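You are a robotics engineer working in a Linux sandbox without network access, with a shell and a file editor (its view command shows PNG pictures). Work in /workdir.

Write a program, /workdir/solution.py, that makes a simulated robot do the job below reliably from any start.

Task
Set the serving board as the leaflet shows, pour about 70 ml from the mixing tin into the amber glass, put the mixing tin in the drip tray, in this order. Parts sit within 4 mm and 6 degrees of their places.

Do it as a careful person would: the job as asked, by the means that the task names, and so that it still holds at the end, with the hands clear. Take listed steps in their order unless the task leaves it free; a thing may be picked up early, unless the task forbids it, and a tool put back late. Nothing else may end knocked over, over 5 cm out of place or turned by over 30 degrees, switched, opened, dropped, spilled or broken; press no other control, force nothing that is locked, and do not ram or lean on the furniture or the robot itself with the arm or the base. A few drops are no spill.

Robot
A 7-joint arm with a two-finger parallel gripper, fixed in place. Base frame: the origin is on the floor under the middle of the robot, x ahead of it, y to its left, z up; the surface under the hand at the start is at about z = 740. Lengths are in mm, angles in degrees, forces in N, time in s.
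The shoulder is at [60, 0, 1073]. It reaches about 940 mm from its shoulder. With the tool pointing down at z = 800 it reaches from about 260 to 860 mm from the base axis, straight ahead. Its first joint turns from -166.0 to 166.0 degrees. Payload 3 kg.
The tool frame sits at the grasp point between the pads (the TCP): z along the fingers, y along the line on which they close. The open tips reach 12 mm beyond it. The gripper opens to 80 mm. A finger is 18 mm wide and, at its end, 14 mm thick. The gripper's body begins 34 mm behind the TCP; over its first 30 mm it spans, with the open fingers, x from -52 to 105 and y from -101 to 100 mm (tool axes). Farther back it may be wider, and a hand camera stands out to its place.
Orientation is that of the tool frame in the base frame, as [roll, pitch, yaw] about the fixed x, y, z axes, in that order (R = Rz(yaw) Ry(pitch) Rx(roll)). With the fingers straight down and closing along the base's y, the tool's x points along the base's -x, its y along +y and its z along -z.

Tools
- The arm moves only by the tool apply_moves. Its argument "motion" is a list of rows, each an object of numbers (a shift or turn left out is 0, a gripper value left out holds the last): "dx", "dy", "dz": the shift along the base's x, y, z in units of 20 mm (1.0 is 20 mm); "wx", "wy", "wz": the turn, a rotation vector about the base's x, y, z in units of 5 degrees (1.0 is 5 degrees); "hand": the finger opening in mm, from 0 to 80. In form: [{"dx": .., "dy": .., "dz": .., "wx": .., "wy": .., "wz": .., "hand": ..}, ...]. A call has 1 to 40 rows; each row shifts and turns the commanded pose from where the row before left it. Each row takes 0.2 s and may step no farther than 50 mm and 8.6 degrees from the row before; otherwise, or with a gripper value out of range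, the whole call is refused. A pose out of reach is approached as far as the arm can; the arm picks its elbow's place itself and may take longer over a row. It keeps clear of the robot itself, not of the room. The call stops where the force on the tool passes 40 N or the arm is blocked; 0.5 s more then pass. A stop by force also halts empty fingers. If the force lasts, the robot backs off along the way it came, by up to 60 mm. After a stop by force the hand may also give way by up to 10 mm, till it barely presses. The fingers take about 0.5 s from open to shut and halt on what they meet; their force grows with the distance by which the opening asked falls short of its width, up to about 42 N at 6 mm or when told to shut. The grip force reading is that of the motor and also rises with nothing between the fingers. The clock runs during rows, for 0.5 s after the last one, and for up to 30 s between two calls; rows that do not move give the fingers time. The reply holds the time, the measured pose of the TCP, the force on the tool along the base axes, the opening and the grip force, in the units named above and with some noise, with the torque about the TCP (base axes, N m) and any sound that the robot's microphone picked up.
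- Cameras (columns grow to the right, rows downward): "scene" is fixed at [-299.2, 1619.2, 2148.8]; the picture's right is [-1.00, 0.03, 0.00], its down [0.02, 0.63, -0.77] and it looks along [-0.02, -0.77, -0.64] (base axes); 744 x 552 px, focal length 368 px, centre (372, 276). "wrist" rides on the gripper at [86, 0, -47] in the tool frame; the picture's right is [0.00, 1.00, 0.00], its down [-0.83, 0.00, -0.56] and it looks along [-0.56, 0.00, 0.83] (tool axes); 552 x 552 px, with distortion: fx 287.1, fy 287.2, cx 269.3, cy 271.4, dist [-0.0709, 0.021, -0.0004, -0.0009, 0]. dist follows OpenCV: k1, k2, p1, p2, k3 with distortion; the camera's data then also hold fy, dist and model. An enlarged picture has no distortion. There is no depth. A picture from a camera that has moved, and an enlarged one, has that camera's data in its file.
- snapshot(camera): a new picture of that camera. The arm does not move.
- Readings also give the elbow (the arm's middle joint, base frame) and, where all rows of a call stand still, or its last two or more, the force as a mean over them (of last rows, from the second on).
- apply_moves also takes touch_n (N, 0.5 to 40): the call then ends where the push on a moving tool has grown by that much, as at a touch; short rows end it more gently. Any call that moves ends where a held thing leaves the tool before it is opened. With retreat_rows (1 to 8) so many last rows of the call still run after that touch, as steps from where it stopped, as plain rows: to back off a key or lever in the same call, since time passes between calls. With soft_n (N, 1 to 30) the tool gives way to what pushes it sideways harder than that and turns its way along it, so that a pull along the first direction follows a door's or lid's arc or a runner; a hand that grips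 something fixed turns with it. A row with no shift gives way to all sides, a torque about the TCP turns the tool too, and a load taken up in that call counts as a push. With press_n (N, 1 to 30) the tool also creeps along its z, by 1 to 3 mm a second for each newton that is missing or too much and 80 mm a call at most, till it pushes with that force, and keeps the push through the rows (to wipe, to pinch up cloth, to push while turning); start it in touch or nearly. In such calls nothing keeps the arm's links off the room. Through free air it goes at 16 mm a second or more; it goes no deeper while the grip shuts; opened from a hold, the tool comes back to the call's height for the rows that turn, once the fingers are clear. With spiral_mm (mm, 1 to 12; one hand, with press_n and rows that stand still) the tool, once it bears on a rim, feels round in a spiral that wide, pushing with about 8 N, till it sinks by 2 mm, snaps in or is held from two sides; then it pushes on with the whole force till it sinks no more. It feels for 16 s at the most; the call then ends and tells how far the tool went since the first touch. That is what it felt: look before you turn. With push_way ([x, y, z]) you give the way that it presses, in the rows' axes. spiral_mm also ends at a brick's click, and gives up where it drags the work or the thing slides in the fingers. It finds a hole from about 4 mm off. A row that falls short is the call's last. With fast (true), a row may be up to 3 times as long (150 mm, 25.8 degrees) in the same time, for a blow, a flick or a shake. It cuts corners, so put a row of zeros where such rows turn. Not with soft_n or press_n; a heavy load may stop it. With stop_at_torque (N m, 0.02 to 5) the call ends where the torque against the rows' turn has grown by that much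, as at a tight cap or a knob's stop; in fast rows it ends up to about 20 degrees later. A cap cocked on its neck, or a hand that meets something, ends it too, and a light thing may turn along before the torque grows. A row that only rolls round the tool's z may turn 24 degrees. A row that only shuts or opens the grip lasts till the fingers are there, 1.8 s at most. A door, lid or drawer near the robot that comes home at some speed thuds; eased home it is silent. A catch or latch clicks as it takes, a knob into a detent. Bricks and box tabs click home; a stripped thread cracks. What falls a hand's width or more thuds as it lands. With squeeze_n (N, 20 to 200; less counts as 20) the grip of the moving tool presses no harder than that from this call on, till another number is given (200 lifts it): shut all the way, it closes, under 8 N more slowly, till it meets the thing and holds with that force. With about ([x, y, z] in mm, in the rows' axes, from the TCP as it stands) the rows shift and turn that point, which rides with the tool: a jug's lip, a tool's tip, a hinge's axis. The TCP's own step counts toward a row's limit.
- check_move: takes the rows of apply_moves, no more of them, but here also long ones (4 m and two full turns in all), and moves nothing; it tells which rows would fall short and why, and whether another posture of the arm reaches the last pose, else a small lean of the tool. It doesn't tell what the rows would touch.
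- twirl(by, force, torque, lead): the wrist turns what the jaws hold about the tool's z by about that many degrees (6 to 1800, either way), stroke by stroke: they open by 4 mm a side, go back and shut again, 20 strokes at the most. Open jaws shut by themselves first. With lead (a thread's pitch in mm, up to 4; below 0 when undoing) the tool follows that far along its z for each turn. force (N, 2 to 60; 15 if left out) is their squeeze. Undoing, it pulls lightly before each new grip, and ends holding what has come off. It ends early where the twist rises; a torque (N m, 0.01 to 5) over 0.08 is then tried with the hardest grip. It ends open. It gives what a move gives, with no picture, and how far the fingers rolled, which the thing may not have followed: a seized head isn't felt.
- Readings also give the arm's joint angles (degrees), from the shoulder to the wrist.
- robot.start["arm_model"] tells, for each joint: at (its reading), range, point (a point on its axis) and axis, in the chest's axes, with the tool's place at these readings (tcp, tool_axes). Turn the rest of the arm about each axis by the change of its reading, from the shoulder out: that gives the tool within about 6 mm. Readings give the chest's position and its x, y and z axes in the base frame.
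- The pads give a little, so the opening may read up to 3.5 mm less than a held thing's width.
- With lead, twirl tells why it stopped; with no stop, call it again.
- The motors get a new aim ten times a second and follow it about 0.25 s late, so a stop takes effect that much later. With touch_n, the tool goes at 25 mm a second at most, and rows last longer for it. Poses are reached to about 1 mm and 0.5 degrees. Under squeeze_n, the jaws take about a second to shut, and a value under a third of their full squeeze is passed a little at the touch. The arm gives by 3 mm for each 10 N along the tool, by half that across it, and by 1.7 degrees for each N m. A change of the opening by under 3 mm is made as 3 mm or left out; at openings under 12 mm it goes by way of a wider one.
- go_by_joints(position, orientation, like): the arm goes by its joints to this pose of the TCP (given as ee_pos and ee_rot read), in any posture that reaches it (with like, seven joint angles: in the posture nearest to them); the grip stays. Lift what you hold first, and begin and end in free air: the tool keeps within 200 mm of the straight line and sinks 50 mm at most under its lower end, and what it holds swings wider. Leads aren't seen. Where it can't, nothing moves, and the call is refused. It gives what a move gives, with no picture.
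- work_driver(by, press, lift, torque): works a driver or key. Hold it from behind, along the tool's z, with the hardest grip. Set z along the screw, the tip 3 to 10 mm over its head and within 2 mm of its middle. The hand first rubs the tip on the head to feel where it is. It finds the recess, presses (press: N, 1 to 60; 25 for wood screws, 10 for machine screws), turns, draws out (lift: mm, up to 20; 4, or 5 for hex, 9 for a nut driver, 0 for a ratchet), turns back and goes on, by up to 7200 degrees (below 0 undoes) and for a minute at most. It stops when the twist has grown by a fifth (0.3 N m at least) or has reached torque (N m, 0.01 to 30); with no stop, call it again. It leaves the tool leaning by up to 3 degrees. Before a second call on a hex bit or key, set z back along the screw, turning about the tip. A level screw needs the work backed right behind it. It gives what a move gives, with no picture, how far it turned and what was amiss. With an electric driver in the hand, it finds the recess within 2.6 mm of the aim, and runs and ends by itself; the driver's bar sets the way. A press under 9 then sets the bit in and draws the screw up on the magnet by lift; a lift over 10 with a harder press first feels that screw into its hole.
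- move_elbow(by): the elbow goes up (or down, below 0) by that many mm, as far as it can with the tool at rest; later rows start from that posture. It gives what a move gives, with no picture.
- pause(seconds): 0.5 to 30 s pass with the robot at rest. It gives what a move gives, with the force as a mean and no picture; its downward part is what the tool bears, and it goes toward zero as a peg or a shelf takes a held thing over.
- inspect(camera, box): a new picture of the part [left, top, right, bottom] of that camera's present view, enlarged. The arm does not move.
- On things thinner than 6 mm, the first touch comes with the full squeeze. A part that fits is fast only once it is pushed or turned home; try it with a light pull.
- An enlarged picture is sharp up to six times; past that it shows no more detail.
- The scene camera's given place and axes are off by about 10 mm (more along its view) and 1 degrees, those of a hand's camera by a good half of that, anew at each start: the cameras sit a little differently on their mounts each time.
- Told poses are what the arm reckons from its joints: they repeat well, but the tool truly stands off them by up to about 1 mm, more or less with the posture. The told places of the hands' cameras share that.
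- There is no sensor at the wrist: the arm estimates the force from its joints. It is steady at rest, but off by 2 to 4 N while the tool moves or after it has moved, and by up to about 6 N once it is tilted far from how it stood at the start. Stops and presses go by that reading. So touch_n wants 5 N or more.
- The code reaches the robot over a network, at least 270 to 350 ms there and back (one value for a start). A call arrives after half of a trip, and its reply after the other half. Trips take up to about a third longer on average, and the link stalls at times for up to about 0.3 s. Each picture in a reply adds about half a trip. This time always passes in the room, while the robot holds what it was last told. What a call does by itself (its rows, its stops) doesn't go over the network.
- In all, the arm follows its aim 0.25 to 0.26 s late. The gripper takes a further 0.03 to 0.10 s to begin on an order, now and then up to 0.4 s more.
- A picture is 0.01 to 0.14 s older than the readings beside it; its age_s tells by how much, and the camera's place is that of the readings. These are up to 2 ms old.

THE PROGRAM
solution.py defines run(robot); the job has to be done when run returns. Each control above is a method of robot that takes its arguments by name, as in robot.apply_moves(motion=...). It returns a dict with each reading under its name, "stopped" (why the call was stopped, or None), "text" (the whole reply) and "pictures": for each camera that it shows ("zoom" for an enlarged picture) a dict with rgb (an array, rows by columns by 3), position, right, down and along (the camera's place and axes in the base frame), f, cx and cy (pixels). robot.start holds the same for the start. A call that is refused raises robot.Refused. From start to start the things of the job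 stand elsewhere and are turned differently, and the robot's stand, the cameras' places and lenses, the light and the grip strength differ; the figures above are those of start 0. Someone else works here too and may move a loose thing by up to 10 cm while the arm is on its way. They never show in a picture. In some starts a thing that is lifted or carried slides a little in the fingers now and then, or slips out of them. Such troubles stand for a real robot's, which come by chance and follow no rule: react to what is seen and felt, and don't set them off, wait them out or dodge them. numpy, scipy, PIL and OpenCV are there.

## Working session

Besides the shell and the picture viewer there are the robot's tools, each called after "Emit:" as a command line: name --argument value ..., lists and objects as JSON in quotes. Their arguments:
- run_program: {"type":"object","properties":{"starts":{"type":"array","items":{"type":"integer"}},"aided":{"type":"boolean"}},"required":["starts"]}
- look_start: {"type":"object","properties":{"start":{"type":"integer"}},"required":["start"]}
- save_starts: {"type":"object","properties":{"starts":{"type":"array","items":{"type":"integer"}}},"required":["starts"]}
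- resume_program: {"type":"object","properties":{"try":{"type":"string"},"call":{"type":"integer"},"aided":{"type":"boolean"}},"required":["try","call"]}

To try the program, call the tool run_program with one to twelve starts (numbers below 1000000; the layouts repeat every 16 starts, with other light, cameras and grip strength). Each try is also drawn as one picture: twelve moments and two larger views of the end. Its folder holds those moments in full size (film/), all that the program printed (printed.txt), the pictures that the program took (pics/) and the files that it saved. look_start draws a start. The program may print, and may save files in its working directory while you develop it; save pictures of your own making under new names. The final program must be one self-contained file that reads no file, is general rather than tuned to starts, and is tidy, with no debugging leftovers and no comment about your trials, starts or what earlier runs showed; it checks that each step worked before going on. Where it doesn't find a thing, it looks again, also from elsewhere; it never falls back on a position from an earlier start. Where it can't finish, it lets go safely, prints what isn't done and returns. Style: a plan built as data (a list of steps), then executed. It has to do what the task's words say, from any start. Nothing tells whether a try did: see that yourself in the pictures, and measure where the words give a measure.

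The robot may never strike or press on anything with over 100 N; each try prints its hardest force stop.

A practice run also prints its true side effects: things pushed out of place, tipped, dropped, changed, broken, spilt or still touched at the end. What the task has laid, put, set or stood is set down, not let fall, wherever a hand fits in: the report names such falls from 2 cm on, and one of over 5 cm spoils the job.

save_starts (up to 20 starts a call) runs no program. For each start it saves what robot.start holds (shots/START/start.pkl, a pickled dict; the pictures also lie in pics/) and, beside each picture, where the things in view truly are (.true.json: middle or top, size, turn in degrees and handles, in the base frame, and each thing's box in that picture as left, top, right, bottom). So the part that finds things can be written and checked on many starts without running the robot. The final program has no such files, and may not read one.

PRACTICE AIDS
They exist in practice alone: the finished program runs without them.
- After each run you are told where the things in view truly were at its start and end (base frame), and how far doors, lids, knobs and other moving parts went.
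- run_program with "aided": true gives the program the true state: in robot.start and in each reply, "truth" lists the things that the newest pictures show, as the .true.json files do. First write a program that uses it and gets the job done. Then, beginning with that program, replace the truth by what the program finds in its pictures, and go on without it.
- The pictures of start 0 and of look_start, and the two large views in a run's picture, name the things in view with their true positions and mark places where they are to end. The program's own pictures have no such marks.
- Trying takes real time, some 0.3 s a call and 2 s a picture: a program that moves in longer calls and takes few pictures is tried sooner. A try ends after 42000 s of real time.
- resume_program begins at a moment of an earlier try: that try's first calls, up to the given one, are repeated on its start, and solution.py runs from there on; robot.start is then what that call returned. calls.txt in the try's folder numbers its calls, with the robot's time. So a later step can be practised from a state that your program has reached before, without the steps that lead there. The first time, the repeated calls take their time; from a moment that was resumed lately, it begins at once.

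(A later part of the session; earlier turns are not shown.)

```bash
cd /workdir && cat src/70_skills.py
```

```text
# ---------------------------------------------------------------------------------------------
# Taking, setting down and pouring
# ---------------------------------------------------------------------------------------------

@dataclass(frozen=True)
class Grip:
    """The openings on the way to a thing, asked for on it and read on it, how far below its top
    the pads reach, and how far past its place it may be pushed when it is set down."""
    wide: float
    shut: float
    width: float
    reach: float
    push: float = 3.0


GRIPS = {"soda glass": Grip(78.0, 0.0, 57.5, 32.0), "amber glass": Grip(78.0, 0.0, 57.5, 32.0),
         "mixing tin": Grip(78.0, 0.0, 53.3, 32.0), "strainer": Grip(76.0, 0.0, 58.0, 12.5),
         "ice block": Grip(44.0, 0.0, 28.1, 18.0), "lime": Grip(68.0, 50.7, 49.8, 9.5, 0.0)}
LEANS, SLANTS = np.arange(-30.0, 41.0, 10.0), np.arange(-36.0, 37.0, 8.0)
SIDE_LEAN, SIDE_OFFSET, SIDE_APPROACH = 70.0, (4.0, 0.0, 55.0), 30.0
SIDE_TURNS = (-120.0, -105.0, -90.0, -75.0, -60.0, -45.0, 70.0, 85.0, 100.0, 115.0, 130.0)
UNFIT = -7.0
CARRY, GENTLY = dict(speed=200.0, spin=40.0), dict(speed=120.0, spin=25.0)
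# A glass is rocked by this angle. At a stop from this many mm a row, its ice slides about as far as
# from the wall to the middle.
ROCKING, SLIDE_STRIDE = 25.0, 40.0
# The lip stays this far short of the strainer's middle, the tin this far over its rim, and this much
# liquid stays in the tin over what a level surface at the lip would leave.
LIP_SHORT, LIP_GAP, CLING = 9.0, 6.0, 17.0


def grip_of(name):
    return GRIPS[name.rstrip(" 0123456789")]


def pad_drop(lean):
    """How far the lowest corner of a pad lies under the TCP."""
    return TIP * np.cos(np.radians(lean)) + PAD_HALF_WIDTH * abs(np.sin(np.radians(lean)))


def stand_off(pose):
    """From where the hand comes to a grip at this pose, once it is down at its height."""
    return pose.shifted(-SIDE_APPROACH * (pose.lean > 58) * level(pose.heading))


class Pouring:
    """The tin's poses over the strainer's mouth, as low as the tin and the hand can go."""
    ROLLS = np.arange(1.0, 91.0, 3.0)

    def __init__(self, hold, mouth):
        self.hold, self.mouth, needs = hold, mouth, []
        skin = np.vstack([hold.load, HAND_SKIN, finger_skin(2 * TIN)])
        for pose in (self.lip_at_mouth(0.0, roll) for roll in self.ROLLS):
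            x, y, z = (pose.point + skin @ pose.axes.T - mouth).T
            beside = np.maximum(np.hypot(x, y) - STRAINER - 3, 0)
            needs.append((LIP_GAP - beside ** 3 / 3 - z).max())
        self.lifts = (needs - 2.5 * abs(self.ROLLS - self.ROLLS[:, None])).max(1)

    def lip_at_mouth(self, heading, roll):
        pose, way = self.hold.pose_for(self.mouth, heading, roll=roll), np.copysign(90 - SKEW, -roll)
        lip = self.hold.frame(pose.axes) @ (TIN * level(way))
        return pose.shifted(-LIP_SHORT * level(heading + way) - lip)

    def pose(self, heading, roll):
        lift = np.interp(abs(roll), self.ROLLS, self.lifts)
        return self.lip_at_mouth(heading, roll).shifted(lift * UP)


class Planner:
    """Chooses holds and poses that the arm reaches with ease and that leave the hand room."""

    def __init__(self, scene):
        self.scene, self.linkage, self.tried = scene, scene.arm.linkage, []

    def turn(self, pose):
        return wrap(pose.heading - self.linkage.bearing(pose.point))

    def top_holds(self, name):
        """Holds from above, as deep as the pads may reach and the gripper's body allows."""
        radians = np.radians(LEANS)
        room = (28 - kind_of(name).radius * abs(np.sin(radians))) / np.cos(radians)
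        depths = np.minimum(grip_of(name).reach - pad_drop(LEANS), room)
        return [Hold(name, lean, depth * UP) for lean, depth in zip(LEANS, depths)]

    def poses(self, hold, thing):
        """The poses in which the hand has this hold on the thing where it is."""
        if hold.makeshift:
            return [hold.pose_for(thing.top, thing.yaw - hold.lie[0])]
        if thing.tilt:
            return [hold.pose_for(thing.top, thing.yaw, thing.tilt),
                    hold.pose_for(thing.top, thing.yaw + 180, -thing.tilt)]
        square = kind_of(hold.name).period or hold.name in self.scene.ice_in
        headings = thing.yaw + np.arange(0.0, 360.0, 90.0 if square else 15.0)
        if hold.sideways:
            headings = self.linkage.bearing(thing.top) + np.array(SIDE_TURNS)
        return [hold.pose_for(thing.top, heading) for heading in headings]

    def rate(self, name, groups, *without):
        """Rates groups of poses, all of one size. A glass with ice is best held so that the
        camera sees into it."""
        poses, room = sum(groups, []), self.scene.room(name, *without)
        rating = rate_poses(self.linkage, room, poses, grip_of(name).wide)
        if poses[0].lean > 58:
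            behind = [stand_off(pose) for pose in poses]
            rating = np.minimum(rating, rate_poses(self.linkage, room, behind, grip_of(name).wide))
        elif name in self.scene.ice_in:
            rating -= [0.3 * abs(p.lean - LEANS.max()) for p in poses]
        else:
            rating -= [0.05 * abs(p.lean - 10) + 2 * (p.lean < -5) - 0.003 * abs(self.turn(p))
                       for p in poses]
        return (rating - self.worn(poses)).reshape(len(groups), -1)

    def worn(self, poses):
        """What poses lose for being like those that have been tried in this step."""
        return [3.0 * sum(apart(p.point, old.point) < 20 and abs(wrap(p.heading - old.heading)) < 40
                          for old in self.tried) for p in poses]

    def under(self, thing):
        """The trays that the thing is in."""
        return [tray for tray in FLOORS.keys() & self.scene.things.keys() - {"board"}
                if self.scene.within(tray, thing.top)]

    def top_grip(self, name, goal, onto=None, *without):
        """The rating, hold and pose of the grip from above that suits the goal too."""
        holds = self.top_holds(name)
        picks = [self.poses(hold, self.scene[name]) for hold in holds]
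        picking = self.rate(name, picks, *self.under(self.scene[name]), *without)
        putting = self.rate(name, [self.poses(hold, goal) for hold in holds], onto, *without)
        rating = np.minimum(picking.max(1), putting.max(1))
        best = rating.argmax()
        return rating[best], holds[best], picks[best][picking[best].argmax()]

    def makeshift_grip(self, name, *without):
        """The rating, hold and pose of the best grip at a slant, for a block or a toppled thing."""
        thing = self.scene[name]
        ways = list(itertools.product(range(0, 360, 180 if thing.tilt else 90), SLANTS, LEANS))
        holds = [Hold(name, lean, 4 * UP + 6 * bool(thing.tilt) * level(side + slant),
                      (side + slant, thing.tilt)) for side, slant, lean in ways]
        picks = [self.poses(hold, thing) for hold in holds]
        rating = self.rate(name, picks, *self.under(thing), *without)[:, 0]
        best = np.argmax(rating - [0.15 * abs(slant) for _, slant, _ in ways])
        return rating[best], holds[best], picks[best][0]

    def best_grip(self, step, *without):
        """The best grip on any thing that would do for the step; a makeshift one only at need."""
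        scene, goal = self.scene, step.goal(self.scene)
        names = [name for name in scene.things if name.rstrip(" 0123456789") == step.name]
        plans = [self.top_grip(name, goal, step.onto, *without) for name in names or [step.name]]
        if all(rating < 0 for rating, *_ in plans):
            others = [self.makeshift_grip(name, *without) for name in names
                      if scene[name].tilt or kind_of(name).period]
            plans += [(min(rating - 2, 0), hold, pose) for rating, hold, pose in others]
        return max(plans, key=lambda plan: plan[0])

    def roomy(self, name, places):
        """Those of the places at which the thing could be taken well."""
        groups = [[pose for hold in self.top_holds(name)[::2] for pose in self.poses(hold, place)]
                  for place in places]
        return [place for place, rating in zip(places, self.rate(name, groups)) if rating.max() > 8]

    def put_down(self, goals, *onto):
        """The rating, goal and pose that are best for the thing in the hand."""
        hold, here = self.scene.hold, self.scene.arm.pose
        groups = [self.poses(hold, goal) for goal in goals]
        rating = self.rate(hold.name, groups, *onto)
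        if hold.sideways:
            rating[:, np.sign(SIDE_TURNS) != np.sign(self.turn(here))] = -np.inf
        liking = rating - 0.5 * np.sqrt(np.arange(len(goals)))[:, None]
        row, column = np.unravel_index(liking.argmax(), rating.shape)
        return rating[row, column], goals[row], groups[row][column]

    def pours(self, hold):
        """For each way that the hand may point: the rating, heading and side of the best pour."""
        scene = self.scene
        mouth, room = scene["strainer"].top, scene.room(hold.name, "amber glass", "strainer")
        ways = list(itertools.product(np.arange(-130.0, 131.0, 10.0), (-1, 1)))
        bearing, rolls = self.linkage.bearing(mouth), (1.0, 25.0, 45.0, 56.0, 66.0, 76.0, 86.0)
        pouring = Pouring(hold, mouth)
        poses = [pouring.pose(bearing + turn, side * roll) for turn, side in ways for roll in rolls]
        ratings = rate_poses(self.linkage, room, poses, 2 * TIN, hold.load, scene.room(hold.name))
        ratings = ratings.reshape(-1, len(rolls)).min(1)
        return {way: max((rating, bearing + turn, side) for rating, (turn, side) in zip(ratings, ways)
                         if turn * way > 0) for way in (-1, 1)}

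    def side_grip(self, places):
        """The rating, place and pose that are best for taking the tin from the side to pour."""
        hold = Hold("mixing tin", SIDE_LEAN, np.array(SIDE_OFFSET))
        groups, pours = [self.poses(hold, place) for place in places], self.pours(hold)
        rating = self.rate(hold.name, groups)
        rating = np.minimum(rating, [pours[np.sign(turn)][0] for turn in SIDE_TURNS]) + rating / 100
        row, column = np.unravel_index(rating.argmax(), rating.shape)
        return rating[row, column], places[row], hold, groups[row][column]


class Worker:
    """Carries out the steps, and checks each part of them."""

    def __init__(self, robot):
        self.arm = Arm(robot)
        self.scene = Scene(self.arm)
        self.planner = Planner(self.scene)
        self.origin, self.first_volume, self.homes = None, None, {}

    def pace(self):
        hold = self.scene.hold
        return GENTLY if hold and hold.name in ("mixing tin", *self.scene.ice_in) else CARRY

    def come_over(self, pose):
        self.planner.tried.append(pose)
        self.arm.travel(pose.raised_to(TRAVEL_HEIGHT), **self.pace())
        self.scene.check_neighbours()

    def rise(self):
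        pose = self.arm.pose
        if not self.scene.hold and pose.point[2] < TABLE + TIN_HEIGHT:
            pose = stand_off(pose)
        self.arm.move(pose, pose.raised_to(max(TRAVEL_HEIGHT, pose.point[2])), **self.pace())

    def holds_on(self):
        """Whether the thing is still in the hand. A soft thing cannot be felt there."""
        grip = grip_of(self.scene.hold.name)
        return self.scene.check_hold() if grip.shut else self.arm.opening > 0.7 * grip.width

    def see_hold(self):
        """Notes how the thing sits in the hand. Ice only has to be there, as it is let fall."""
        name = self.scene.hold.name
        if not self.holds_on():
            raise Trouble(f"the {name} has left the hand")
        if not (grip_of(name).shut or name.startswith("ice") or self.scene.hold.makeshift):
            self.scene.check_hold()

    def let_go(self):
        scene, name = self.scene, self.scene.hold.name
        scene.things[name], scene.hold = scene.held(), None
        self.arm.grip(grip_of(name).wide)

    def take(self, hold, planned):
        """Looks closely at a thing, grips it, lifts it a little and makes sure of the hold."""
        arm, scene, name, grip = self.arm, self.scene, hold.name, grip_of(hold.name)
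        thought, hover = scene[name], stand_off(planned)
        peak = scene.hull(name)[:, 2].max()
        arm.grip(grip.wide)
        self.come_over(hover)
        arm.move(hover.raised_to(peak + max(45, 105 - (hover.axes @ CAMERA_AT)[2])))
        thing = scene.examine(name)
        period = 360.0 if thing.tilt else kind_of(name).period
        turn = wrap(thing.yaw - thought.yaw, period) if period else 0.0
        if apart(thing.top, thought.top) > 9 or abs(thing.tilt - thought.tilt) + abs(turn) > 12:
            raise Trouble(f"the {name} has shifted")
        pose = hold.pose_for(thing.top, planned.heading + turn, hold.lean - planned.lean)
        arm.settle(stand_off(pose).raised_to(peak + 24))
        if apart(scene.confirm(name, scene.picture(thing.top, 100.0)).top, thing.top) > 5:
            raise Trouble(f"the {name} has shifted")
        if arm.feel_down(pose.point[2]) or (hold.sideways and arm.feel_to(pose)):
            raise Trouble(f"the hand met something on its way to the {name}")
        arm.settle(pose)
        (arm.pinch if grip.shut else arm.grip)(grip.shut)
        if abs(arm.opening - grip.width) > (12 if hold.makeshift else 3):
            arm.grip(grip.wide)
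            raise Trouble(f"the fingers did not close well on the {name}")
        scene.hold, self.origin, depth = hold, scene.things.pop(name), hold.offset[2]
        hold.lean += pose_of(*arm.measured()).lean - pose.lean
        arm.move(pose.shifted(45 * UP), **GENTLY)
        self.see_hold()
        if depth - hold.offset[2] > 0.5 * grip.reach:
            arm.feel_down(pose.point[2])
            self.let_go()
            raise Trouble(f"the {name} has slid too far in the fingers")

    def lower(self, goal, heading):
        """Lowers the held thing till it bears, and lets go once it is down at the goal."""
        arm, scene, name = self.arm, self.scene, self.scene.hold.name
        pose = scene.hold.pose_for(goal.top, heading)

        def short():
            return scene.held().top[2] - goal.top[2]

        arm.settle(pose.shifted(30 * UP))
        arm.feel_down(pose.point[2] - grip_of(name).push, step=2.5)
        if short() > 3:
            self.see_hold()
        if short() > 5 and name.endswith("glass"):
            arm.press_down(force=8.0, spiral=4.0)
        if short() > 5:
            raise Missing(f"the {name} does not go down to its place")
        self.let_go()
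        scene[name].top[2] = goal.top[2]

    def spots(self, name, near):
        """Free places on the table for a thing, the nearest first."""
        spots = sorted(self.scene.free_spots(name), key=lambda spot: apart(spot, near))
        if not spots:
            raise Trouble(f"there is no free place for the {name}")
        kind, hold = kind_of(name), self.scene.hold
        height, tilt = kind.toppled if hold and hold.lie[1] else (kind.height, 0.0)
        return [Thing(spot + height * UP, 50.0 * count, tilt) for count, spot in enumerate(spots)]

    def set_aside(self, places=None):
        """Sets the held thing down by feel; at or near where it was, unless places are given."""
        arm, name = self.arm, self.scene.hold.name
        places = places or [self.origin][bool(self.origin.tilt):] + self.spots(name, self.origin.top)
        rating, _, pose = self.planner.put_down(places[:160], *self.planner.under(places[0]))
        if rating < UNFIT:
            raise Trouble(f"the hand has no room to set the {name} down")
        arm.travel(pose.raised_to(TRAVEL_HEIGHT), **self.pace())
        arm.move(pose.shifted(35 * UP), **self.pace())
        arm.feel_down(pose.point[2] - 2 * grip_of(name).push, step=2.5)
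        self.let_go()
        self.rise()

    def move_tin_clear(self, *busy):
        """Stands the tin where it is easy to take from the side, and far from the busy places."""
        spots = self.spots("mixing tin", self.scene["board"].top)[:240]
        for berth in (150.0, 120.0, 90.0, 0.0):
            far = [spot for spot in spots if all(apart(spot.top, at) >= berth for at in busy)]
            rating, place, *_ = self.planner.side_grip(far[::1 + len(far) // 80] or spots[-1:])
            if rating > 3:
                break
        self.take(*self.planner.top_grip("mixing tin", place)[1:])
        self.set_aside([place])

    def shift(self, hold, pose):
        """Takes a thing as it can be taken, and lays it where there is room for a proper grip."""
        self.take(hold, pose)
        self.set_aside(self.planner.roomy(hold.name, self.spots(hold.name, self.origin.top)[:120]))

    def fetch(self, step):
        """Sees to it that the hand holds the step's thing in a way that suits its goal."""
        scene, planner, goal = self.scene, self.planner, step.goal(self.scene)
        if scene.hold:
            if (scene.hold.name.startswith(step.name) and not scene.hold.makeshift
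                    and planner.put_down([goal], step.onto)[0] > 3):
                return
            self.set_aside()
        for _ in range(3):
            rating, hold, pose = planner.best_grip(step)
            if rating < 3 and planner.best_grip(step, "mixing tin")[0] > rating + 3:
                waiting = scene.things.keys() - scene.placed.keys() - {*FLOORS, "mixing tin"}
                self.move_tin_clear(goal.top, *(scene[name].top for name in waiting))
            elif rating < UNFIT:
                break
            elif hold.makeshift:
                self.shift(hold, pose)
            else:
                return self.take(hold, pose)
        raise Missing(f"the hand has no room for the {step.name}")

    def aim(self, step):
        """Brings the held thing over its goal and looks at both. Gives the hand's heading."""
        scene, kind = self.scene, kind_of(step.name)
        _, goal, pose = self.planner.put_down([step.goal(scene)], step.onto)
        self.come_over(pose)
        self.arm.move(pose.shifted(160 * UP), **self.pace())
        self.see_hold()
        if not scene.hold.sideways:
            view = scene.picture(goal.top - kind.height * UP, 2 * kind_of(step.onto).radius + 40)
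            seen = scene.confirm(step.onto, view)
            if seen.score > kind_of(step.onto).sure:
                scene.things[step.onto] = seen
        return pose.heading

    def look_down_on(self, point, height=TRAVEL_HEIGHT):
        """Brings the camera straight above the point, with the hand turned little."""
        arm = self.arm
        poses = [Pose(at_height(point, height), arm.pose.heading + turn, lean)
                 for turn in sorted(range(-150, 181, 30), key=abs) for lean in (20.0, 34.0, 5.0)]
        poses = [pose.shifted(-pose.axes @ CAMERA_AT * [1, 1, 0]) for pose in poses]
        rating = np.minimum(rate_poses(arm.linkage, self.scene.room(), poses, arm.opening), 9)
        pose = poses[np.argmax(rating - self.planner.worn(poses))]
        arm.travel(pose)
        self.planner.tried.append(pose)

    def put(self, step):
        scene = self.scene
        self.fetch(step)
        heading = self.aim(step)
        self.lower(step.goal(scene), heading)
        self.rise()
        self.look_down_on(scene[step.name].top)
        if step.onto in FLOORS:
            view = scene.picture(scene[step.onto].top, 2 * kind_of(step.onto).radius + 40)
            scene.things[step.onto] = scene.confirm(step.onto, view)
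        view = scene.picture(scene[step.name].top, 110.0)
        seen, goal = scene.confirm(step.name, view, rise=True), step.goal(scene)
        scene.things[step.name] = scene.confirm(step.name, view)
        if apart(seen.top, goal.top) > step.slack or abs(seen.top[2] - goal.top[2]) > 7:
            raise Missing(f"the {step.name} stands off its place")
        scene.placed[step.name] = self.homes[step.name] = step

    def drop(self, step):
        """Lets an ice block into a glass from just above the rim, as the fingers do not fit in."""
        arm, scene = self.arm, self.scene
        self.fetch(step)
        heading = self.aim(step)
        pose = scene.hold.pose_for(step.goal(scene).top, heading)
        pose = pose.raised_to(scene[step.onto].top[2] + pad_drop(pose.lean) + 2.5)
        arm.settle(pose.shifted(30 * UP))
        if arm.feel_down(pose.point[2]) and self.holds_on():
            raise Missing(f"the ice block does not pass the rim of the {step.onto}")
        arm.true_up(pose)
        scene.hold = None
        scene.ice_in[step.onto] = scene.ice_in.get(step.onto, 0) + 1
        arm.grip(grip_of(step.name).wide)

    def centre_ice(self):
        """Rocks the held glass, which squares its ice and lines it up against one wall. Then the
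        glass gathers speed and stops short, so that the ice slides back. All this is done anew
        till the ice has come to lie in the middle."""
        arm, scene, linkage, stride = self.arm, self.scene, self.arm.linkage, SLIDE_STRIDE
        here = arm.pose.raised_to(TRAVEL_HEIGHT)
        point = linkage.at_reach(here.point, min(apart(here.point, linkage.shoulder), 600.0))
        heading = linkage.bearing(point) + np.copysign(90, self.planner.turn(here))
        for count, allowed in enumerate(np.linspace(1.2, 2.6, 14)):
            pose, way = Pose(point, heading, scene.hold.lean), -stride * level(heading)
            arm.travel(pose, **GENTLY)
            swings = ROCKING * np.sin(np.arange(1, 21 if count else 121) * np.pi / 10)
            arm.run([replace(pose, lean=pose.lean + swing) for swing in swings])
            arm.move(pose.shifted(-1.5 * way), **GENTLY)
            arm.run([pose.shifted(share * way) for share in (-1.3, -0.9, -0.3, 0.5, 1.5)])
            self.see_hold()
            short = scene.ice_ahead()
            if abs(short) < allowed:
                break
            stride = min(stride + 0.4 * short, 48.0)

    def right_ice(self, step):
        """Sees to it that the ice in a glass lies in its middle and square with the board."""
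        scene, name, home = self.scene, step.onto, self.homes[step.onto]
        for attempt in range(4):
            if name not in scene.placed:
                self.put(home)
            self.look_down_on(scene[name].top, scene[name].top[2] + 45)
            block = scene.top_block(name)
            distance, turn = np.linalg.norm(block.top), wrap(block.yaw - scene["board"].yaw, 90)
            if block.score > 0.75 and distance < 2.9 and abs(turn) < 4.5:
                return
            if attempt == 3:
                print(f"The ice in the {name} stays {distance:.0f} mm and {turn:.0f} degrees off.")
                return
            del scene.placed[name]
            scene[name].yaw = scene["board"].yaw
            self.fetch(home)
            self.centre_ice()

    def take_tin_from_side(self):
        if self.scene.hold:
            self.set_aside()
        rating, _, hold, pose = self.planner.side_grip([self.scene["mixing tin"]])
        if rating < 7:
            self.move_tin_clear()
            rating, _, hold, pose = self.planner.side_grip([self.scene["mixing tin"]])
        if rating < 0:
            raise Missing("the hand has no room to pour with the mixing tin")
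        self.take(hold, pose)

    def volume_in_tin(self):
        self.arm.wait(1.0)
        self.see_hold()
        tin = self.scene.held()
        return volume_seen(self.scene.picture(tin.top - 15 * UP, 90.0).hidden_by([]), tin)

    def tip(self, heading, side, volume, keep):
        """Rolls the tin over the strainer till it would keep that much, and back upright."""
        arm, scene = self.arm, self.scene
        first, last = tilt_keeping(volume) - 6, tilt_keeping(keep)

        def poses(tilts):
            pouring = Pouring(scene.hold, scene["strainer"].top)
            return [pouring.pose(heading, side * max(tilt, 1e-3)) for tilt in tilts]

        def eased(start, end, rows):
            return start + (end - start) * (1 - np.cos(np.linspace(0, np.pi, rows + 1)[1:])) / 2

        arm.travel(poses([0.0])[0], **GENTLY)
        stopped = arm.follow(poses(eased(0.0, first, 16)))
        if not stopped and scene.check_hold():
            flow = np.linspace(first, last, 2 + int((last - first) / 1.2))
            stopped = arm.follow(poses([*flow, *[last] * 10, *eased(last, 0.0, 19)]))
        if abs(arm.pose.roll) > 1:
            arm.follow(poses(eased(abs(arm.pose.roll), 0.0, 19)))
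            raise Trouble(f"the pour was broken off ({stopped or 'the tin is not seen well'})")

    def pour(self, step):
        scene = self.scene
        if not (scene.hold and scene.hold.sideways):
            self.take_tin_from_side()
        volume = self.volume_in_tin()
        self.first_volume = self.first_volume or volume
        wanted = max(self.first_volume - step.volume, 0.0)
        keep = wanted - CLING
        _, heading, side = self.planner.pours(scene.hold)[np.sign(self.planner.turn(self.arm.pose))]
        for _ in range(3):
            if volume < wanted + 4:
                print(f"Poured {self.first_volume - volume:.0f} ml.")
                return
            self.tip(heading, side, volume, keep)
            volume = self.volume_in_tin()
            keep -= volume - wanted
        raise Trouble("too little comes out of the tin")

    def recover(self, survey):
        """Brings the hand back to a safe height, and looks at the table anew if that is asked."""
        arm, scene = self.arm, self.scene
        if scene.hold:
            arm.wait(0.6)
            if not self.holds_on():
                arm.grip(grip_of(scene.hold.name).wide)
                scene.things[scene.hold.name], scene.hold = self.origin, None
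        self.rise()
        if survey:
            if scene.hold:
                self.set_aside()
            scene.survey()
```

```bash
cd /workdir; ls dev; cat dev/mk.sh dev/hooks.py dev/force_ice.py
```

```text
armmodel.py
big.py
cal0.py
cal1.py
cams.py
carve_test.py
cat.py
collect.py
data.py
drop1.py
drop2.py
drop3.py
dropshow.py
dropshow2.py
dropshow3.py
ed.py
exam.py
find2.py
find3.py
find_test.py
fing.pkl
fing0.py
fing1.py
fing2.py
fing3.py
force_ice.py
glassvol.py
hand.py
held1.py
held2.py
held3.py
held4.py
held5.py
hold0.py
hold1.py
hold2.py
hooks.py
ice0.py
ice1.py
ice2.py
ice3.py
ice4.py
ice5.py
ice6.py
ice7.py
ice_eval.py
inhand.py
lev3.py
lib.py
m0.png
m1.png
m2.png
m3.png
meas.py
meas2.py
mech.py
mech2.py
mech3.py
mk.sh
model.py
mont.py
phase.py
pics.py
plan_test.py
replay.py
rim.py
rock0.py
shake0.py
show.py
slide0.py
slide1.py
slideshow.py
t1.py
truth.py
v.png
v1.png
v2.png
v3.png
vol1.py
#!/bin/bash
# mk.sh            -> clean solution ; mk.sh 'range(12)' [extra.py] -> with hooks
cd /workdir; cat src/*.py > solution.py
if [ -n "$1" ]; then cat dev/hooks.py $2 >> solution.py; echo "STEPS=list($1)" >> solution.py; fi
python -m py_compile solution.py && wc -l solution.py


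# ---- practice hooks ----
import pickle as _pk, time as _tm, traceback as _tb
_NAMES={'serving board':'board','garnish lime':'lime','cone strainer':'strainer'}
_LOG=[]; _ST={'truth':[], 't':0, 'tag':'', 'n':0}
np.set_printoptions(precision=1,suppress=True,linewidth=200)
def _true(name,near):
    base=name.rstrip(' 0123456789'); c=[t for t in _ST['truth'] if _NAMES.get(t['name'],t['name'])==base and 'centre' in t]
    return min(c,key=lambda t:np.linalg.norm(np.array(t['centre'])-near)) if c else None
def _cmp(name,thing):
    mid=kind_of(name).middle(thing); t=_true(name,mid)
    return '' if t is None else f" err {mid-t['centre']} yaw {wrap(thing.yaw-t['yaw'],90):.0f} tilt {t['tilt']}"
_F=None; _print=print
def _file():
    global _F
    _F=_F or open('trace.txt','w'); return _F
def _say(*a): _print(f"   [{_ST['t']:.0f}|{_ST['n']}]",*a,flush=True,file=_file())
def print(*a):
    _print(*a,flush=True,file=_file())
    if not str(a[0]).startswith('Done'): _print(f"[{_ST['t']:.0f}|{_ST['n']}]",*a)
class _Proxy:
    def __init__(s,r): s.r=r; s.start=r.start; s.Refused=r.Refused
    def __getattr__(s,k):
        f=getattr(s.r,k)
        def g(**kw):
            r=f(**kw); _ST['n']+=1; _ST['truth']=r.get('truth',_ST['truth']); _ST['t']=r.get('t',_ST['t']); _ST['last']=r
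            if k=='go_by_joints': _say('joints',np.round(_ST.get('j',[0]*7)),np.round(r['joint angles']),np.round(np.subtract(r['ee_pos'],kw['position']),1))
            _ST['j']=r.get('joint angles',_ST.get('j'))
            if r.get('stopped'): _say('stopped:',r['stopped'][8:60],r.get('contact_force'),r.get('ee_pos'))
            if r.get('sound'): _say('sound',r['sound'])
            return r
        return g
def _wrap(cls,name,after=None,before=None):
    f=getattr(cls,name)
    def g(self,*a,**k):
        old=_ST['tag']; _ST['tag']=name if name!='picture' else old
        if before: before(self,*a,**k)
        try: r=f(self,*a,**k)
        finally: _ST['tag']=old
        if after: after(self,r,*a,**k)
        return r
    setattr(cls,name,g)
def _pic(s,v,*a,**k):
    p=dict(list(_ST['last']['pictures'].values())[-1]); p['rgb']=cv2.imencode('.jpg',p['rgb'],[cv2.IMWRITE_JPEG_QUALITY,97,cv2.IMWRITE_JPEG_SAMPLING_FACTOR,cv2.IMWRITE_JPEG_SAMPLING_FACTOR_444])[1]
    _LOG.append(dict(tag=_ST['tag'],n=_ST['n'],t=_ST['t'],pic=p,hiding=v.hiding,mount=s.mount,truth=_ST['truth'],reading={k:x for k,x in s.arm.reading.items() if k not in('pictures','truth')},
        things={k:t.row for k,t in s.things.items()},hold=s.hold and (s.hold.name,s.hold.lean,s.hold.offset.copy(),s.held().row)))
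_wrap(Scene,'picture',_pic)
_wrap(Scene,'survey',lambda s,r:_say('survey mount',s.mount,{k[:3]+k[-2:]:round(t.score,2) for k,t in s.things.items()}))
_wrap(Scene,'examine',lambda s,r,n:_say('examine',n,f'{s[n].score:.2f}',s[n].row,_cmp(n,s[n])))
_wrap(Scene,'confirm',lambda s,r,n,v,**k:_say('confirm',n,f'{r.score:.2f}',r.row,_cmp(n,r)))
_wrap(Scene,'check_hold',lambda s,r:_say('hold',r,s.hold.offset,round(s.hold.lean,1),'op',s.arm.opening,s.arm.reading['gripper_force'],'top',s.held().top,_cmp(s.hold.name,s.held())))
_wrap(Scene,'check_neighbours')
_wrap(Worker,'take',before=lambda w,h,p:_say('take',h.name,h.offset,'lean',round(p.lean),'turn',round(w.planner.turn(p)),'lie',h.lie))
_wrap(Worker,'volume_in_tin',lambda w,r:_say('volume',round(r,1)))
_wrap(Worker,'tip',before=lambda w,h,s,v,k:_say('tip turn',round(wrap(h-w.arm.linkage.bearing(w.scene['strainer'].top))),s,round(tilt_keeping(v),1),round(tilt_keeping(k),1)))
_wrap(Worker,'put')
_wrap(Arm,'pinch',lambda a,r,o:_say('pinch',a.opening,a.reading['gripper_force']))
def _ice(w,r,step):
    g=_true(step.onto,w.scene[step.onto].top); b=w.scene['board']
    if g: _say('ice',[(list(np.round((np.array(t['centre'])-g['centre'])@turned(b.yaw,0.).T,1).tolist()),round(wrap(t['yaw']-b.yaw,90)),t['tilt']) for t in _ST['truth'] if t['name']=='ice block' and apart(t['centre'],g['centre'])<25])
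_wrap(Worker,'right_ice',_ice); _wrap(Worker,'drop')
def _stack(s,n,g,h):
    tg=_true(n,g.top)
    if not tg: return ''
    c=sorted([t for t in _ST['truth'] if t['name']=='ice block' and apart(t['centre'],tg['centre'])<25 and abs(t['centre'][2]-tg['centre'][2])<60],key=lambda t:t['centre'][2])
    return ' true '+' '.join('%.0f,%.0f/%.0f'%(*(np.subtract(t['centre'],tg['centre'])@turned(h,0.).T)[:2],wrap(t['yaw']-h,90)) for t in c)
def _tb_(s,r,n):
    h=s['board'].yaw; _say('block down',f'{r.score:.2f}','%.1f,%.1f/%.0f'%(*(r.top@turned(h,0.).T)[:2],wrap(r.yaw-h,90))+_stack(s,n,s[n],h))
_wrap(Scene,'top_block',_tb_)
_wrap(Scene,'ice_ahead',lambda s,r:_say('block held %.1f'%r+_stack(s,s.hold.name,s.held(),s.arm.pose.heading)))
def _tu(a,r,g): h=pose_of(*a.measured()); _say('true_up',_ST['n']-_ST['n0'],'%.2f %.2f'%(h.lean-g.lean,h.roll),h.point-g.point)
_wrap(Arm,'true_up',_tu,before=lambda a,g:_ST.update(n0=_ST['n']))
_wrap(Worker,'let_go',before=lambda w:_say('release',w.scene.held().top,_cmp(w.scene.hold.name,w.scene.held()),'j',np.round(w.arm.reading['joint angles'][:3])))
PLAN=[replace(s,skill=getattr(Worker,s.skill.__name__)) for s in PLAN]
_wrap(Worker,'__init__',lambda w,r,robot:_ST.update(w=w))
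_run=run
def _side_views(w):
    G=w.scene['amber glass'].top; K=w.arm.linkage; _ST['tag']='glass side'; n=0
    for da in (180,130,230,90,270):
        hd=K.bearing(G)+da; p=Pose(G+UP*110+250*level(hd)-tool_axes(hd,-20.)@CAMERA_AT,hd,-20.)
        if n<3 and K.ease([p,p.raised_to(1050)])>3: w.arm.travel(p); w.scene.picture(G-UP*85,130.); n+=1
    w.rise()
def run(robot):
    global PLAN
    PLAN=[s for i,s in enumerate(PLAN) if i in STEPS]
    try:
        _run(_Proxy(robot))
        if 16 in STEPS and not _ST['w'].scene.hold: _side_views(_ST['w'])
    except Exception: _tb.print_exc(); print(_tb.format_exc())
    finally: _pk.dump(_LOG,open('log.pkl','wb'))
_tu0=Arm.true_up; _rng=np.random.default_rng(int(_tm.time()))
def _bad(a,g):
    off=level(_rng.uniform(0,360))*_rng.uniform(2.5,4.5); g=replace(g.shifted(off),heading=g.heading+_rng.choice([0,1,1])*_rng.uniform(-30,30)); a.move(g)
Arm.true_up=_bad
```

```bash
cd /workdir && cat dev/slide0.py dev/slide1.py dev/ice7.py dev/vol1.py dev/ed.py dev/lib.py dev/ice2.py
```

```text
import traceback as _tb
def run(robot):
    try: _go(robot)
    except Exception: print(_tb.format_exc()[-700:])
def _setup(robot):
    class R:
        start=dict({'chest position':[0,0,1073.],'chest axes':np.eye(3),'ee_pos':[0,0,0],'ee_rot':[0,0,0]},arm_model=_MODEL); Refused=robot.Refused
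        def __getattr__(s,k): return getattr(robot,k)
    arm=Arm(R()); arm.wait(0.5); arm.aim=arm.measured(); robot.inspect(camera='wrist',box=[170,200,380,410]); arm.wait(0.5); arm.aim=arm.measured(); K=arm.linkage
    T=arm.reading['truth']; g=min([t for t in T if t['name'].endswith('glass')],key=lambda t:np.linalg.norm(t['centre']-arm.point)); glass=g['name']
    here=arm.pose; lean=round(here.lean,-1)
    hold=Hold(glass,lean,14*UP)
    P=Pose(at_height(K.at_reach(here.point,min(apart(here.point,K.shoulder),600.)),1050),here.heading,lean); arm.move(P,speed=100.)
    X,Y=level(P.heading),level(P.heading+90); F=open('slide.txt','w')
    def cubes():
        T=arm.reading['truth']; g=[t for t in T if t['name']==glass][0]; pt,A=arm.measured(); A=hold.frame(A)
        cs=sorted([t for t in T if t['name']=='ice block' and np.linalg.norm(np.subtract(t['centre'],g['centre']))<50],key=lambda t:t['centre'][2])
        return np.array([[*(np.subtract(t['centre'],g['centre'])@A)[:2],wrap(t['yaw']-P.heading,90)] for t in cs])
    def note(tag,old):
        c=cubes(); print(repr((tag,old.round(1).tolist(),c.round(1).tolist())),file=F,flush=True)
    def rock(a=25,n=1,rows=10):
        old=cubes(); arm.move(P,speed=100.); t=np.arange(1,2*n*rows+1)/rows*np.pi
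        arm.follow([replace(P,lean=lean+a*np.sin(x)) for x in t]); note(('rock',a,n),old)
    def jerk(s,v):
        old=cubes(); way=s*v*X; arm.move(P.shifted(-1.5*way),speed=120.)
        arm.follow([P.shifted(k*way) for k in (-1.3,-.9,-.3,.5,1.5)]); note(('jerk',s,v),old)
    def tilted(a,depth):
        piv=P.point-depth*UP; q=replace(P,lean=lean-a); return replace(q,point=piv+q.axes@P.axes.T@(P.point-piv))
    def pulse(s,prof,depth=114.,**k):
        old=cubes()
        if np.linalg.norm(arm.pose.point-P.point)>1: arm.move(P,speed=120.)
        st=arm.follow([tilted(s*a,depth) for a in (*prof,0,0)],**k); note(('pulse',s,prof,depth),old)
        if st: print(st[:80]); arm.move(P,speed=60.)
    def bump(s,d):
        old=cubes(); arm.follow([P.shifted(s*d*X),P,P]); note(('bump',s,d),old)
    for k in range(12):
        if len(cubes())==3: break
        arm.move(replace(P,heading=P.heading+[0,12,-12][k%3])); robot.snapshot(camera='scene') if k%2==0 else robot.inspect(camera='wrist',box=[120,120,430,430]); arm.move(P)
    print('cubes',len(cubes())); assert len(cubes())==3
    return arm,P,cubes,rock,jerk,pulse,bump
def _go(robot):
    arm,P,cubes,rock,jerk,pulse,bump=_setup(robot); F=open('policy.txt','w')
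    rock(25,2)
    base=dict(tilt=3.8,tilt2=4.,jerk=29.); gain=dict(tilt=.28,tilt2=.33,jerk=1.4)
    for rep in range(14):
        for k in base:
            rock(25,1); seq=[]
            for n in range(8):
                x=cubes()[-1,0]
                if abs(x)<1.3: break
                a=min(base[k]+gain[k]*abs(x),8.5 if k!='jerk' else 48); s=-np.sign(x)
                pulse(s,(a,)) if k=='tilt' else pulse(s,(a,),135.) if k=='tilt2' else jerk(s,a)
                y=cubes()[-1,0]; base[k]+=0.4*gain[k]*y*np.sign(x); seq.append('%.1f>'%a+'/'.join('%.0f'%v for v in cubes()[:,0]))
            print(k,' '.join(seq),'| y',cubes()[:,1].round().astype(int),'yaw',cubes()[:,2].round().astype(int),file=F,flush=True)
import pickle,numpy as np,itertools
from scipy.ndimage import gaussian_filter as gf
xs,ys,D=pickle.load(open('/tmp/D3.pkl','rb')); D=[d for d in D if d['tilt']<1 and abs(d['tt'])<1.6]
R={}
for d in D:
    S=6*gf(d['S'].astype(np.float32)[:,abs(ys)<=9],(0,1.5,1,0),(0,0,2,0)); lo,hi=np.percentile(S,[25,75],axis=1); b=np.linalg.norm(np.maximum(lo,0)+np.minimum(hi,0),axis=2); q=np.minimum(b[b.sum(1).argmax()]**.5,.5)
    R.setdefault((d['lean'],d['name'][0],d['c']),[]).append(xs[np.correlate(q,np.r_[np.full(12,-1/12),np.full(20,1/20)]).argmax()+12]-d['edge']-.5)
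for k in sorted(R): print(k,' '.join('%.1f'%x for x in R[k]))
import sys; sys.path.insert(0,'/workdir/dev')
from pics import *
runs=[n for n in sorted(os.listdir('/workdir/runs')) if n[:3] in ('017','030')]
def vcases():
    for n in runs:
        if not os.path.exists(f'/workdir/runs/{n}/log.pkl'): continue
        for r in load(n):
            if r['tag']=='volume_in_tin': yield n,r,rec_view(r).hidden_by([]),thing_of(r['hold'][3])
def curves(view,tin):
    tin = refine([view], KINDS["mixing tin"], tin.row, (1.0, 0.5, 0.25), rise=True, turn=False)
    yellow = cv2.GaussianBlur(view.logs[..., :2].mean(2) - view.logs[..., 2], (0, 0), 1.0); grey=cv2.GaussianBlur(view.logs.mean(2), (0, 0), 1.0)
    depths, aside, out = np.arange(20.0, TIN_DEPTH, 0.5), np.arange(-5.0, 5.1, 0.5), []
    offsets, ring = spread(np.zeros(5), aside, aside, 0, 0, 0)[:, None, :3], circle(1.0, count=48)
    for depth in depths:
        points = tin.points([0, 0, -depth]) + offsets + tin_bore(depth) * ring[:, :3]
        share = (tin.top[2] - view.eye[2]) / (points[..., 2:] - view.eye[2])
        at_mouth = view.eye + share * (points - view.eye) - tin.top
        edge, shown = view.edge_along(points, ring[:, 3:6], 0.35)
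        shown = shown * (np.linalg.norm(at_mouth, axis=-1) < TIN_BORE - 0.7)
        d=lambda L:np.subtract(*(view.sample(L, view.pixels(points + way * ring[:, :3])) for way in (-0.6, 0.6)))
        out.append([(f*shown).sum(1)/(0.7 * shown.sum(1) + 0.3 * len(ring)) for f in (edge,np.clip(d(yellow)/.15,-1,1),np.clip(-d(grey)/.15,-1,1))])
    return depths,np.array(out)
if __name__=='__main__':
    ims=[]
    for n,r,v,t in vcases():
        d,C=curves(v,t); o=f"{n} {r['n']}"
        for w in ((1,1,0),(1,0,0),(1,.7,.5)):
            s=np.einsum('k,dko->do',w,C).max(1); b=s.argmax(); o+=' | %.0f ml %.2f rival %.2f'%(volume_below(d[b]),s[b],s[abs(d-d[b])>5].max())
        print(o)
        if n[:3]=='030' and volume_below(d[b])<60:
            im=cv2.resize(v.rgb,(400,400),interpolation=cv2.INTER_AREA); cv2.putText(im,f"{n[4:]} {r['n']}",(4,14),0,.5,(0,255,255)); ims.append(im)
    grid(ims[:12],4)
def sub(p,*pairs):
    p='/workdir/'+p; s=open(p).read()
    for a,b in pairs:
        assert s.count(a)==1,(p,a,s.count(a))
        s=s.replace(a,b)
    open(p,'w').write(s)
def between(p,a,b,new):
    p='/workdir/'+p; s=open(p).read(); i=s.index(a); j=s.index(b,i) if b else len(s)
    open(p,'w').write(s[:i]+new+s[j:])
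import glob,sys,pickle,time
for f in sorted(glob.glob('/workdir/src/*.py')): exec(compile(open(f).read(),f,'exec'))
import truth
from PIL import Image
np.set_printoptions(precision=1,suppress=True,linewidth=220)
from data import *
import os
def view_of(r,mount):
    R=Rotation.from_euler('xyz',r['ee_rot'],degrees=True).as_matrix(); p=np.array(r['ee_pos'])
    return View(list(r['pictures'].values())[-1] if r['tag']!='start' else r['pictures']['wrist'],[p+b@R.T for b in hand_bodies(r['opening'])],mount)
def mount_of(n,log):
    f=f'/workdir/runs/{n}/mount.npy'
    if not os.path.exists(f): np.save(f,fit_mount([view_of(r,np.zeros(6)) for r in log if r['tag']=='survey']))
    return np.load(f)
NAMES={'serving board':'board','garnish lime':'lime','cone strainer':'strainer','ice block':'ice'}
def truth_of(log,upto=None):
    T={};ice=[]
    for r in log[:upto]:
        I=[t for t in r['truth'] if t['name']=='ice block']
        if len(I)>=len(ice): ice=I
        for t in r['truth']:
            if 'centre' in t: T[NAMES.get(t['name'],t['name'])]=t
            elif 'top' in t and 'drip tray' not in T: T['drip tray']=dict(centre=[*t['top'][:2],746.],size=[110,110,12],yaw=t['yaw'],tilt=0,foot_top_z=[740,752])
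    return T,ice
def top_of(t): return at_height(t['centre'],t['foot_top_z'][1])
import sys; sys.path.insert(0,'/workdir/dev')
from pics import *
R30=[f'030_start{k}' for k in (34,36,40,41,42,43,44,45,46,47)]
def cases(runs,tag):
    for n in runs:
        for r in load(n):
            if r['tag']==tag and bool(r['hold'])==(tag!='top_block'):
                T=r['truth']
                if r['hold']: name=r['hold'][0]; g=thing_of(r['hold'][3])
                else: name=min(('amber glass','soda glass'),key=lambda k:apart(r['things'][k],r['pic']['position'])); g=thing_of(r['things'][name])
                tg=[t for t in T if t['name']==name][0]
                cs=sorted([t for t in T if t['name']=='ice block' and apart(t['centre'],tg['centre'])<25 and abs(t['centre'][2]-tg['centre'][2])<60],key=lambda t:t['centre'][2])
                yield n,r,name,g,tg,cs
if __name__=='__main__':
    ims=[]; seen=set()
    for n,r,name,g,tg,cs in cases(R30,'ice_ahead'):
        if r['hold'][1]<35 or (n,name,len(cs)) in seen: continue
        seen.add((n,name,len(cs))); v=rec_view(r); g=refine([v],KINDS[name],g.row,CLOSE)
        m=v.pixels(g.top-120*UP); s=130
        M=np.array([[1,0,-(m[0]-s)],[0,1,-(m[1]-s*.8)]])*(400/2/s)
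        im=cv2.warpAffine(v.rgb,M,(400,400),flags=cv2.INTER_CUBIC)
        for rad,z,col in ((GLASS,-140,(255,0,255)),(GLASS,-128,(0,255,255))):
            for p in Thing(g.top).points(circle(rad,z,10)[:,:3]): cv2.circle(im,tuple(int(x) for x in M@np.r_[v.pixels(p),1]),1,col,-1)
        cv2.putText(im,f"{n[4:]} {r['n']} n{len(cs)} tilt {tg['tilt']}",(4,14),0,.5,(0,255,255)); ims.append(im)
    grid(ims[:16],4); print(len(ims))
```

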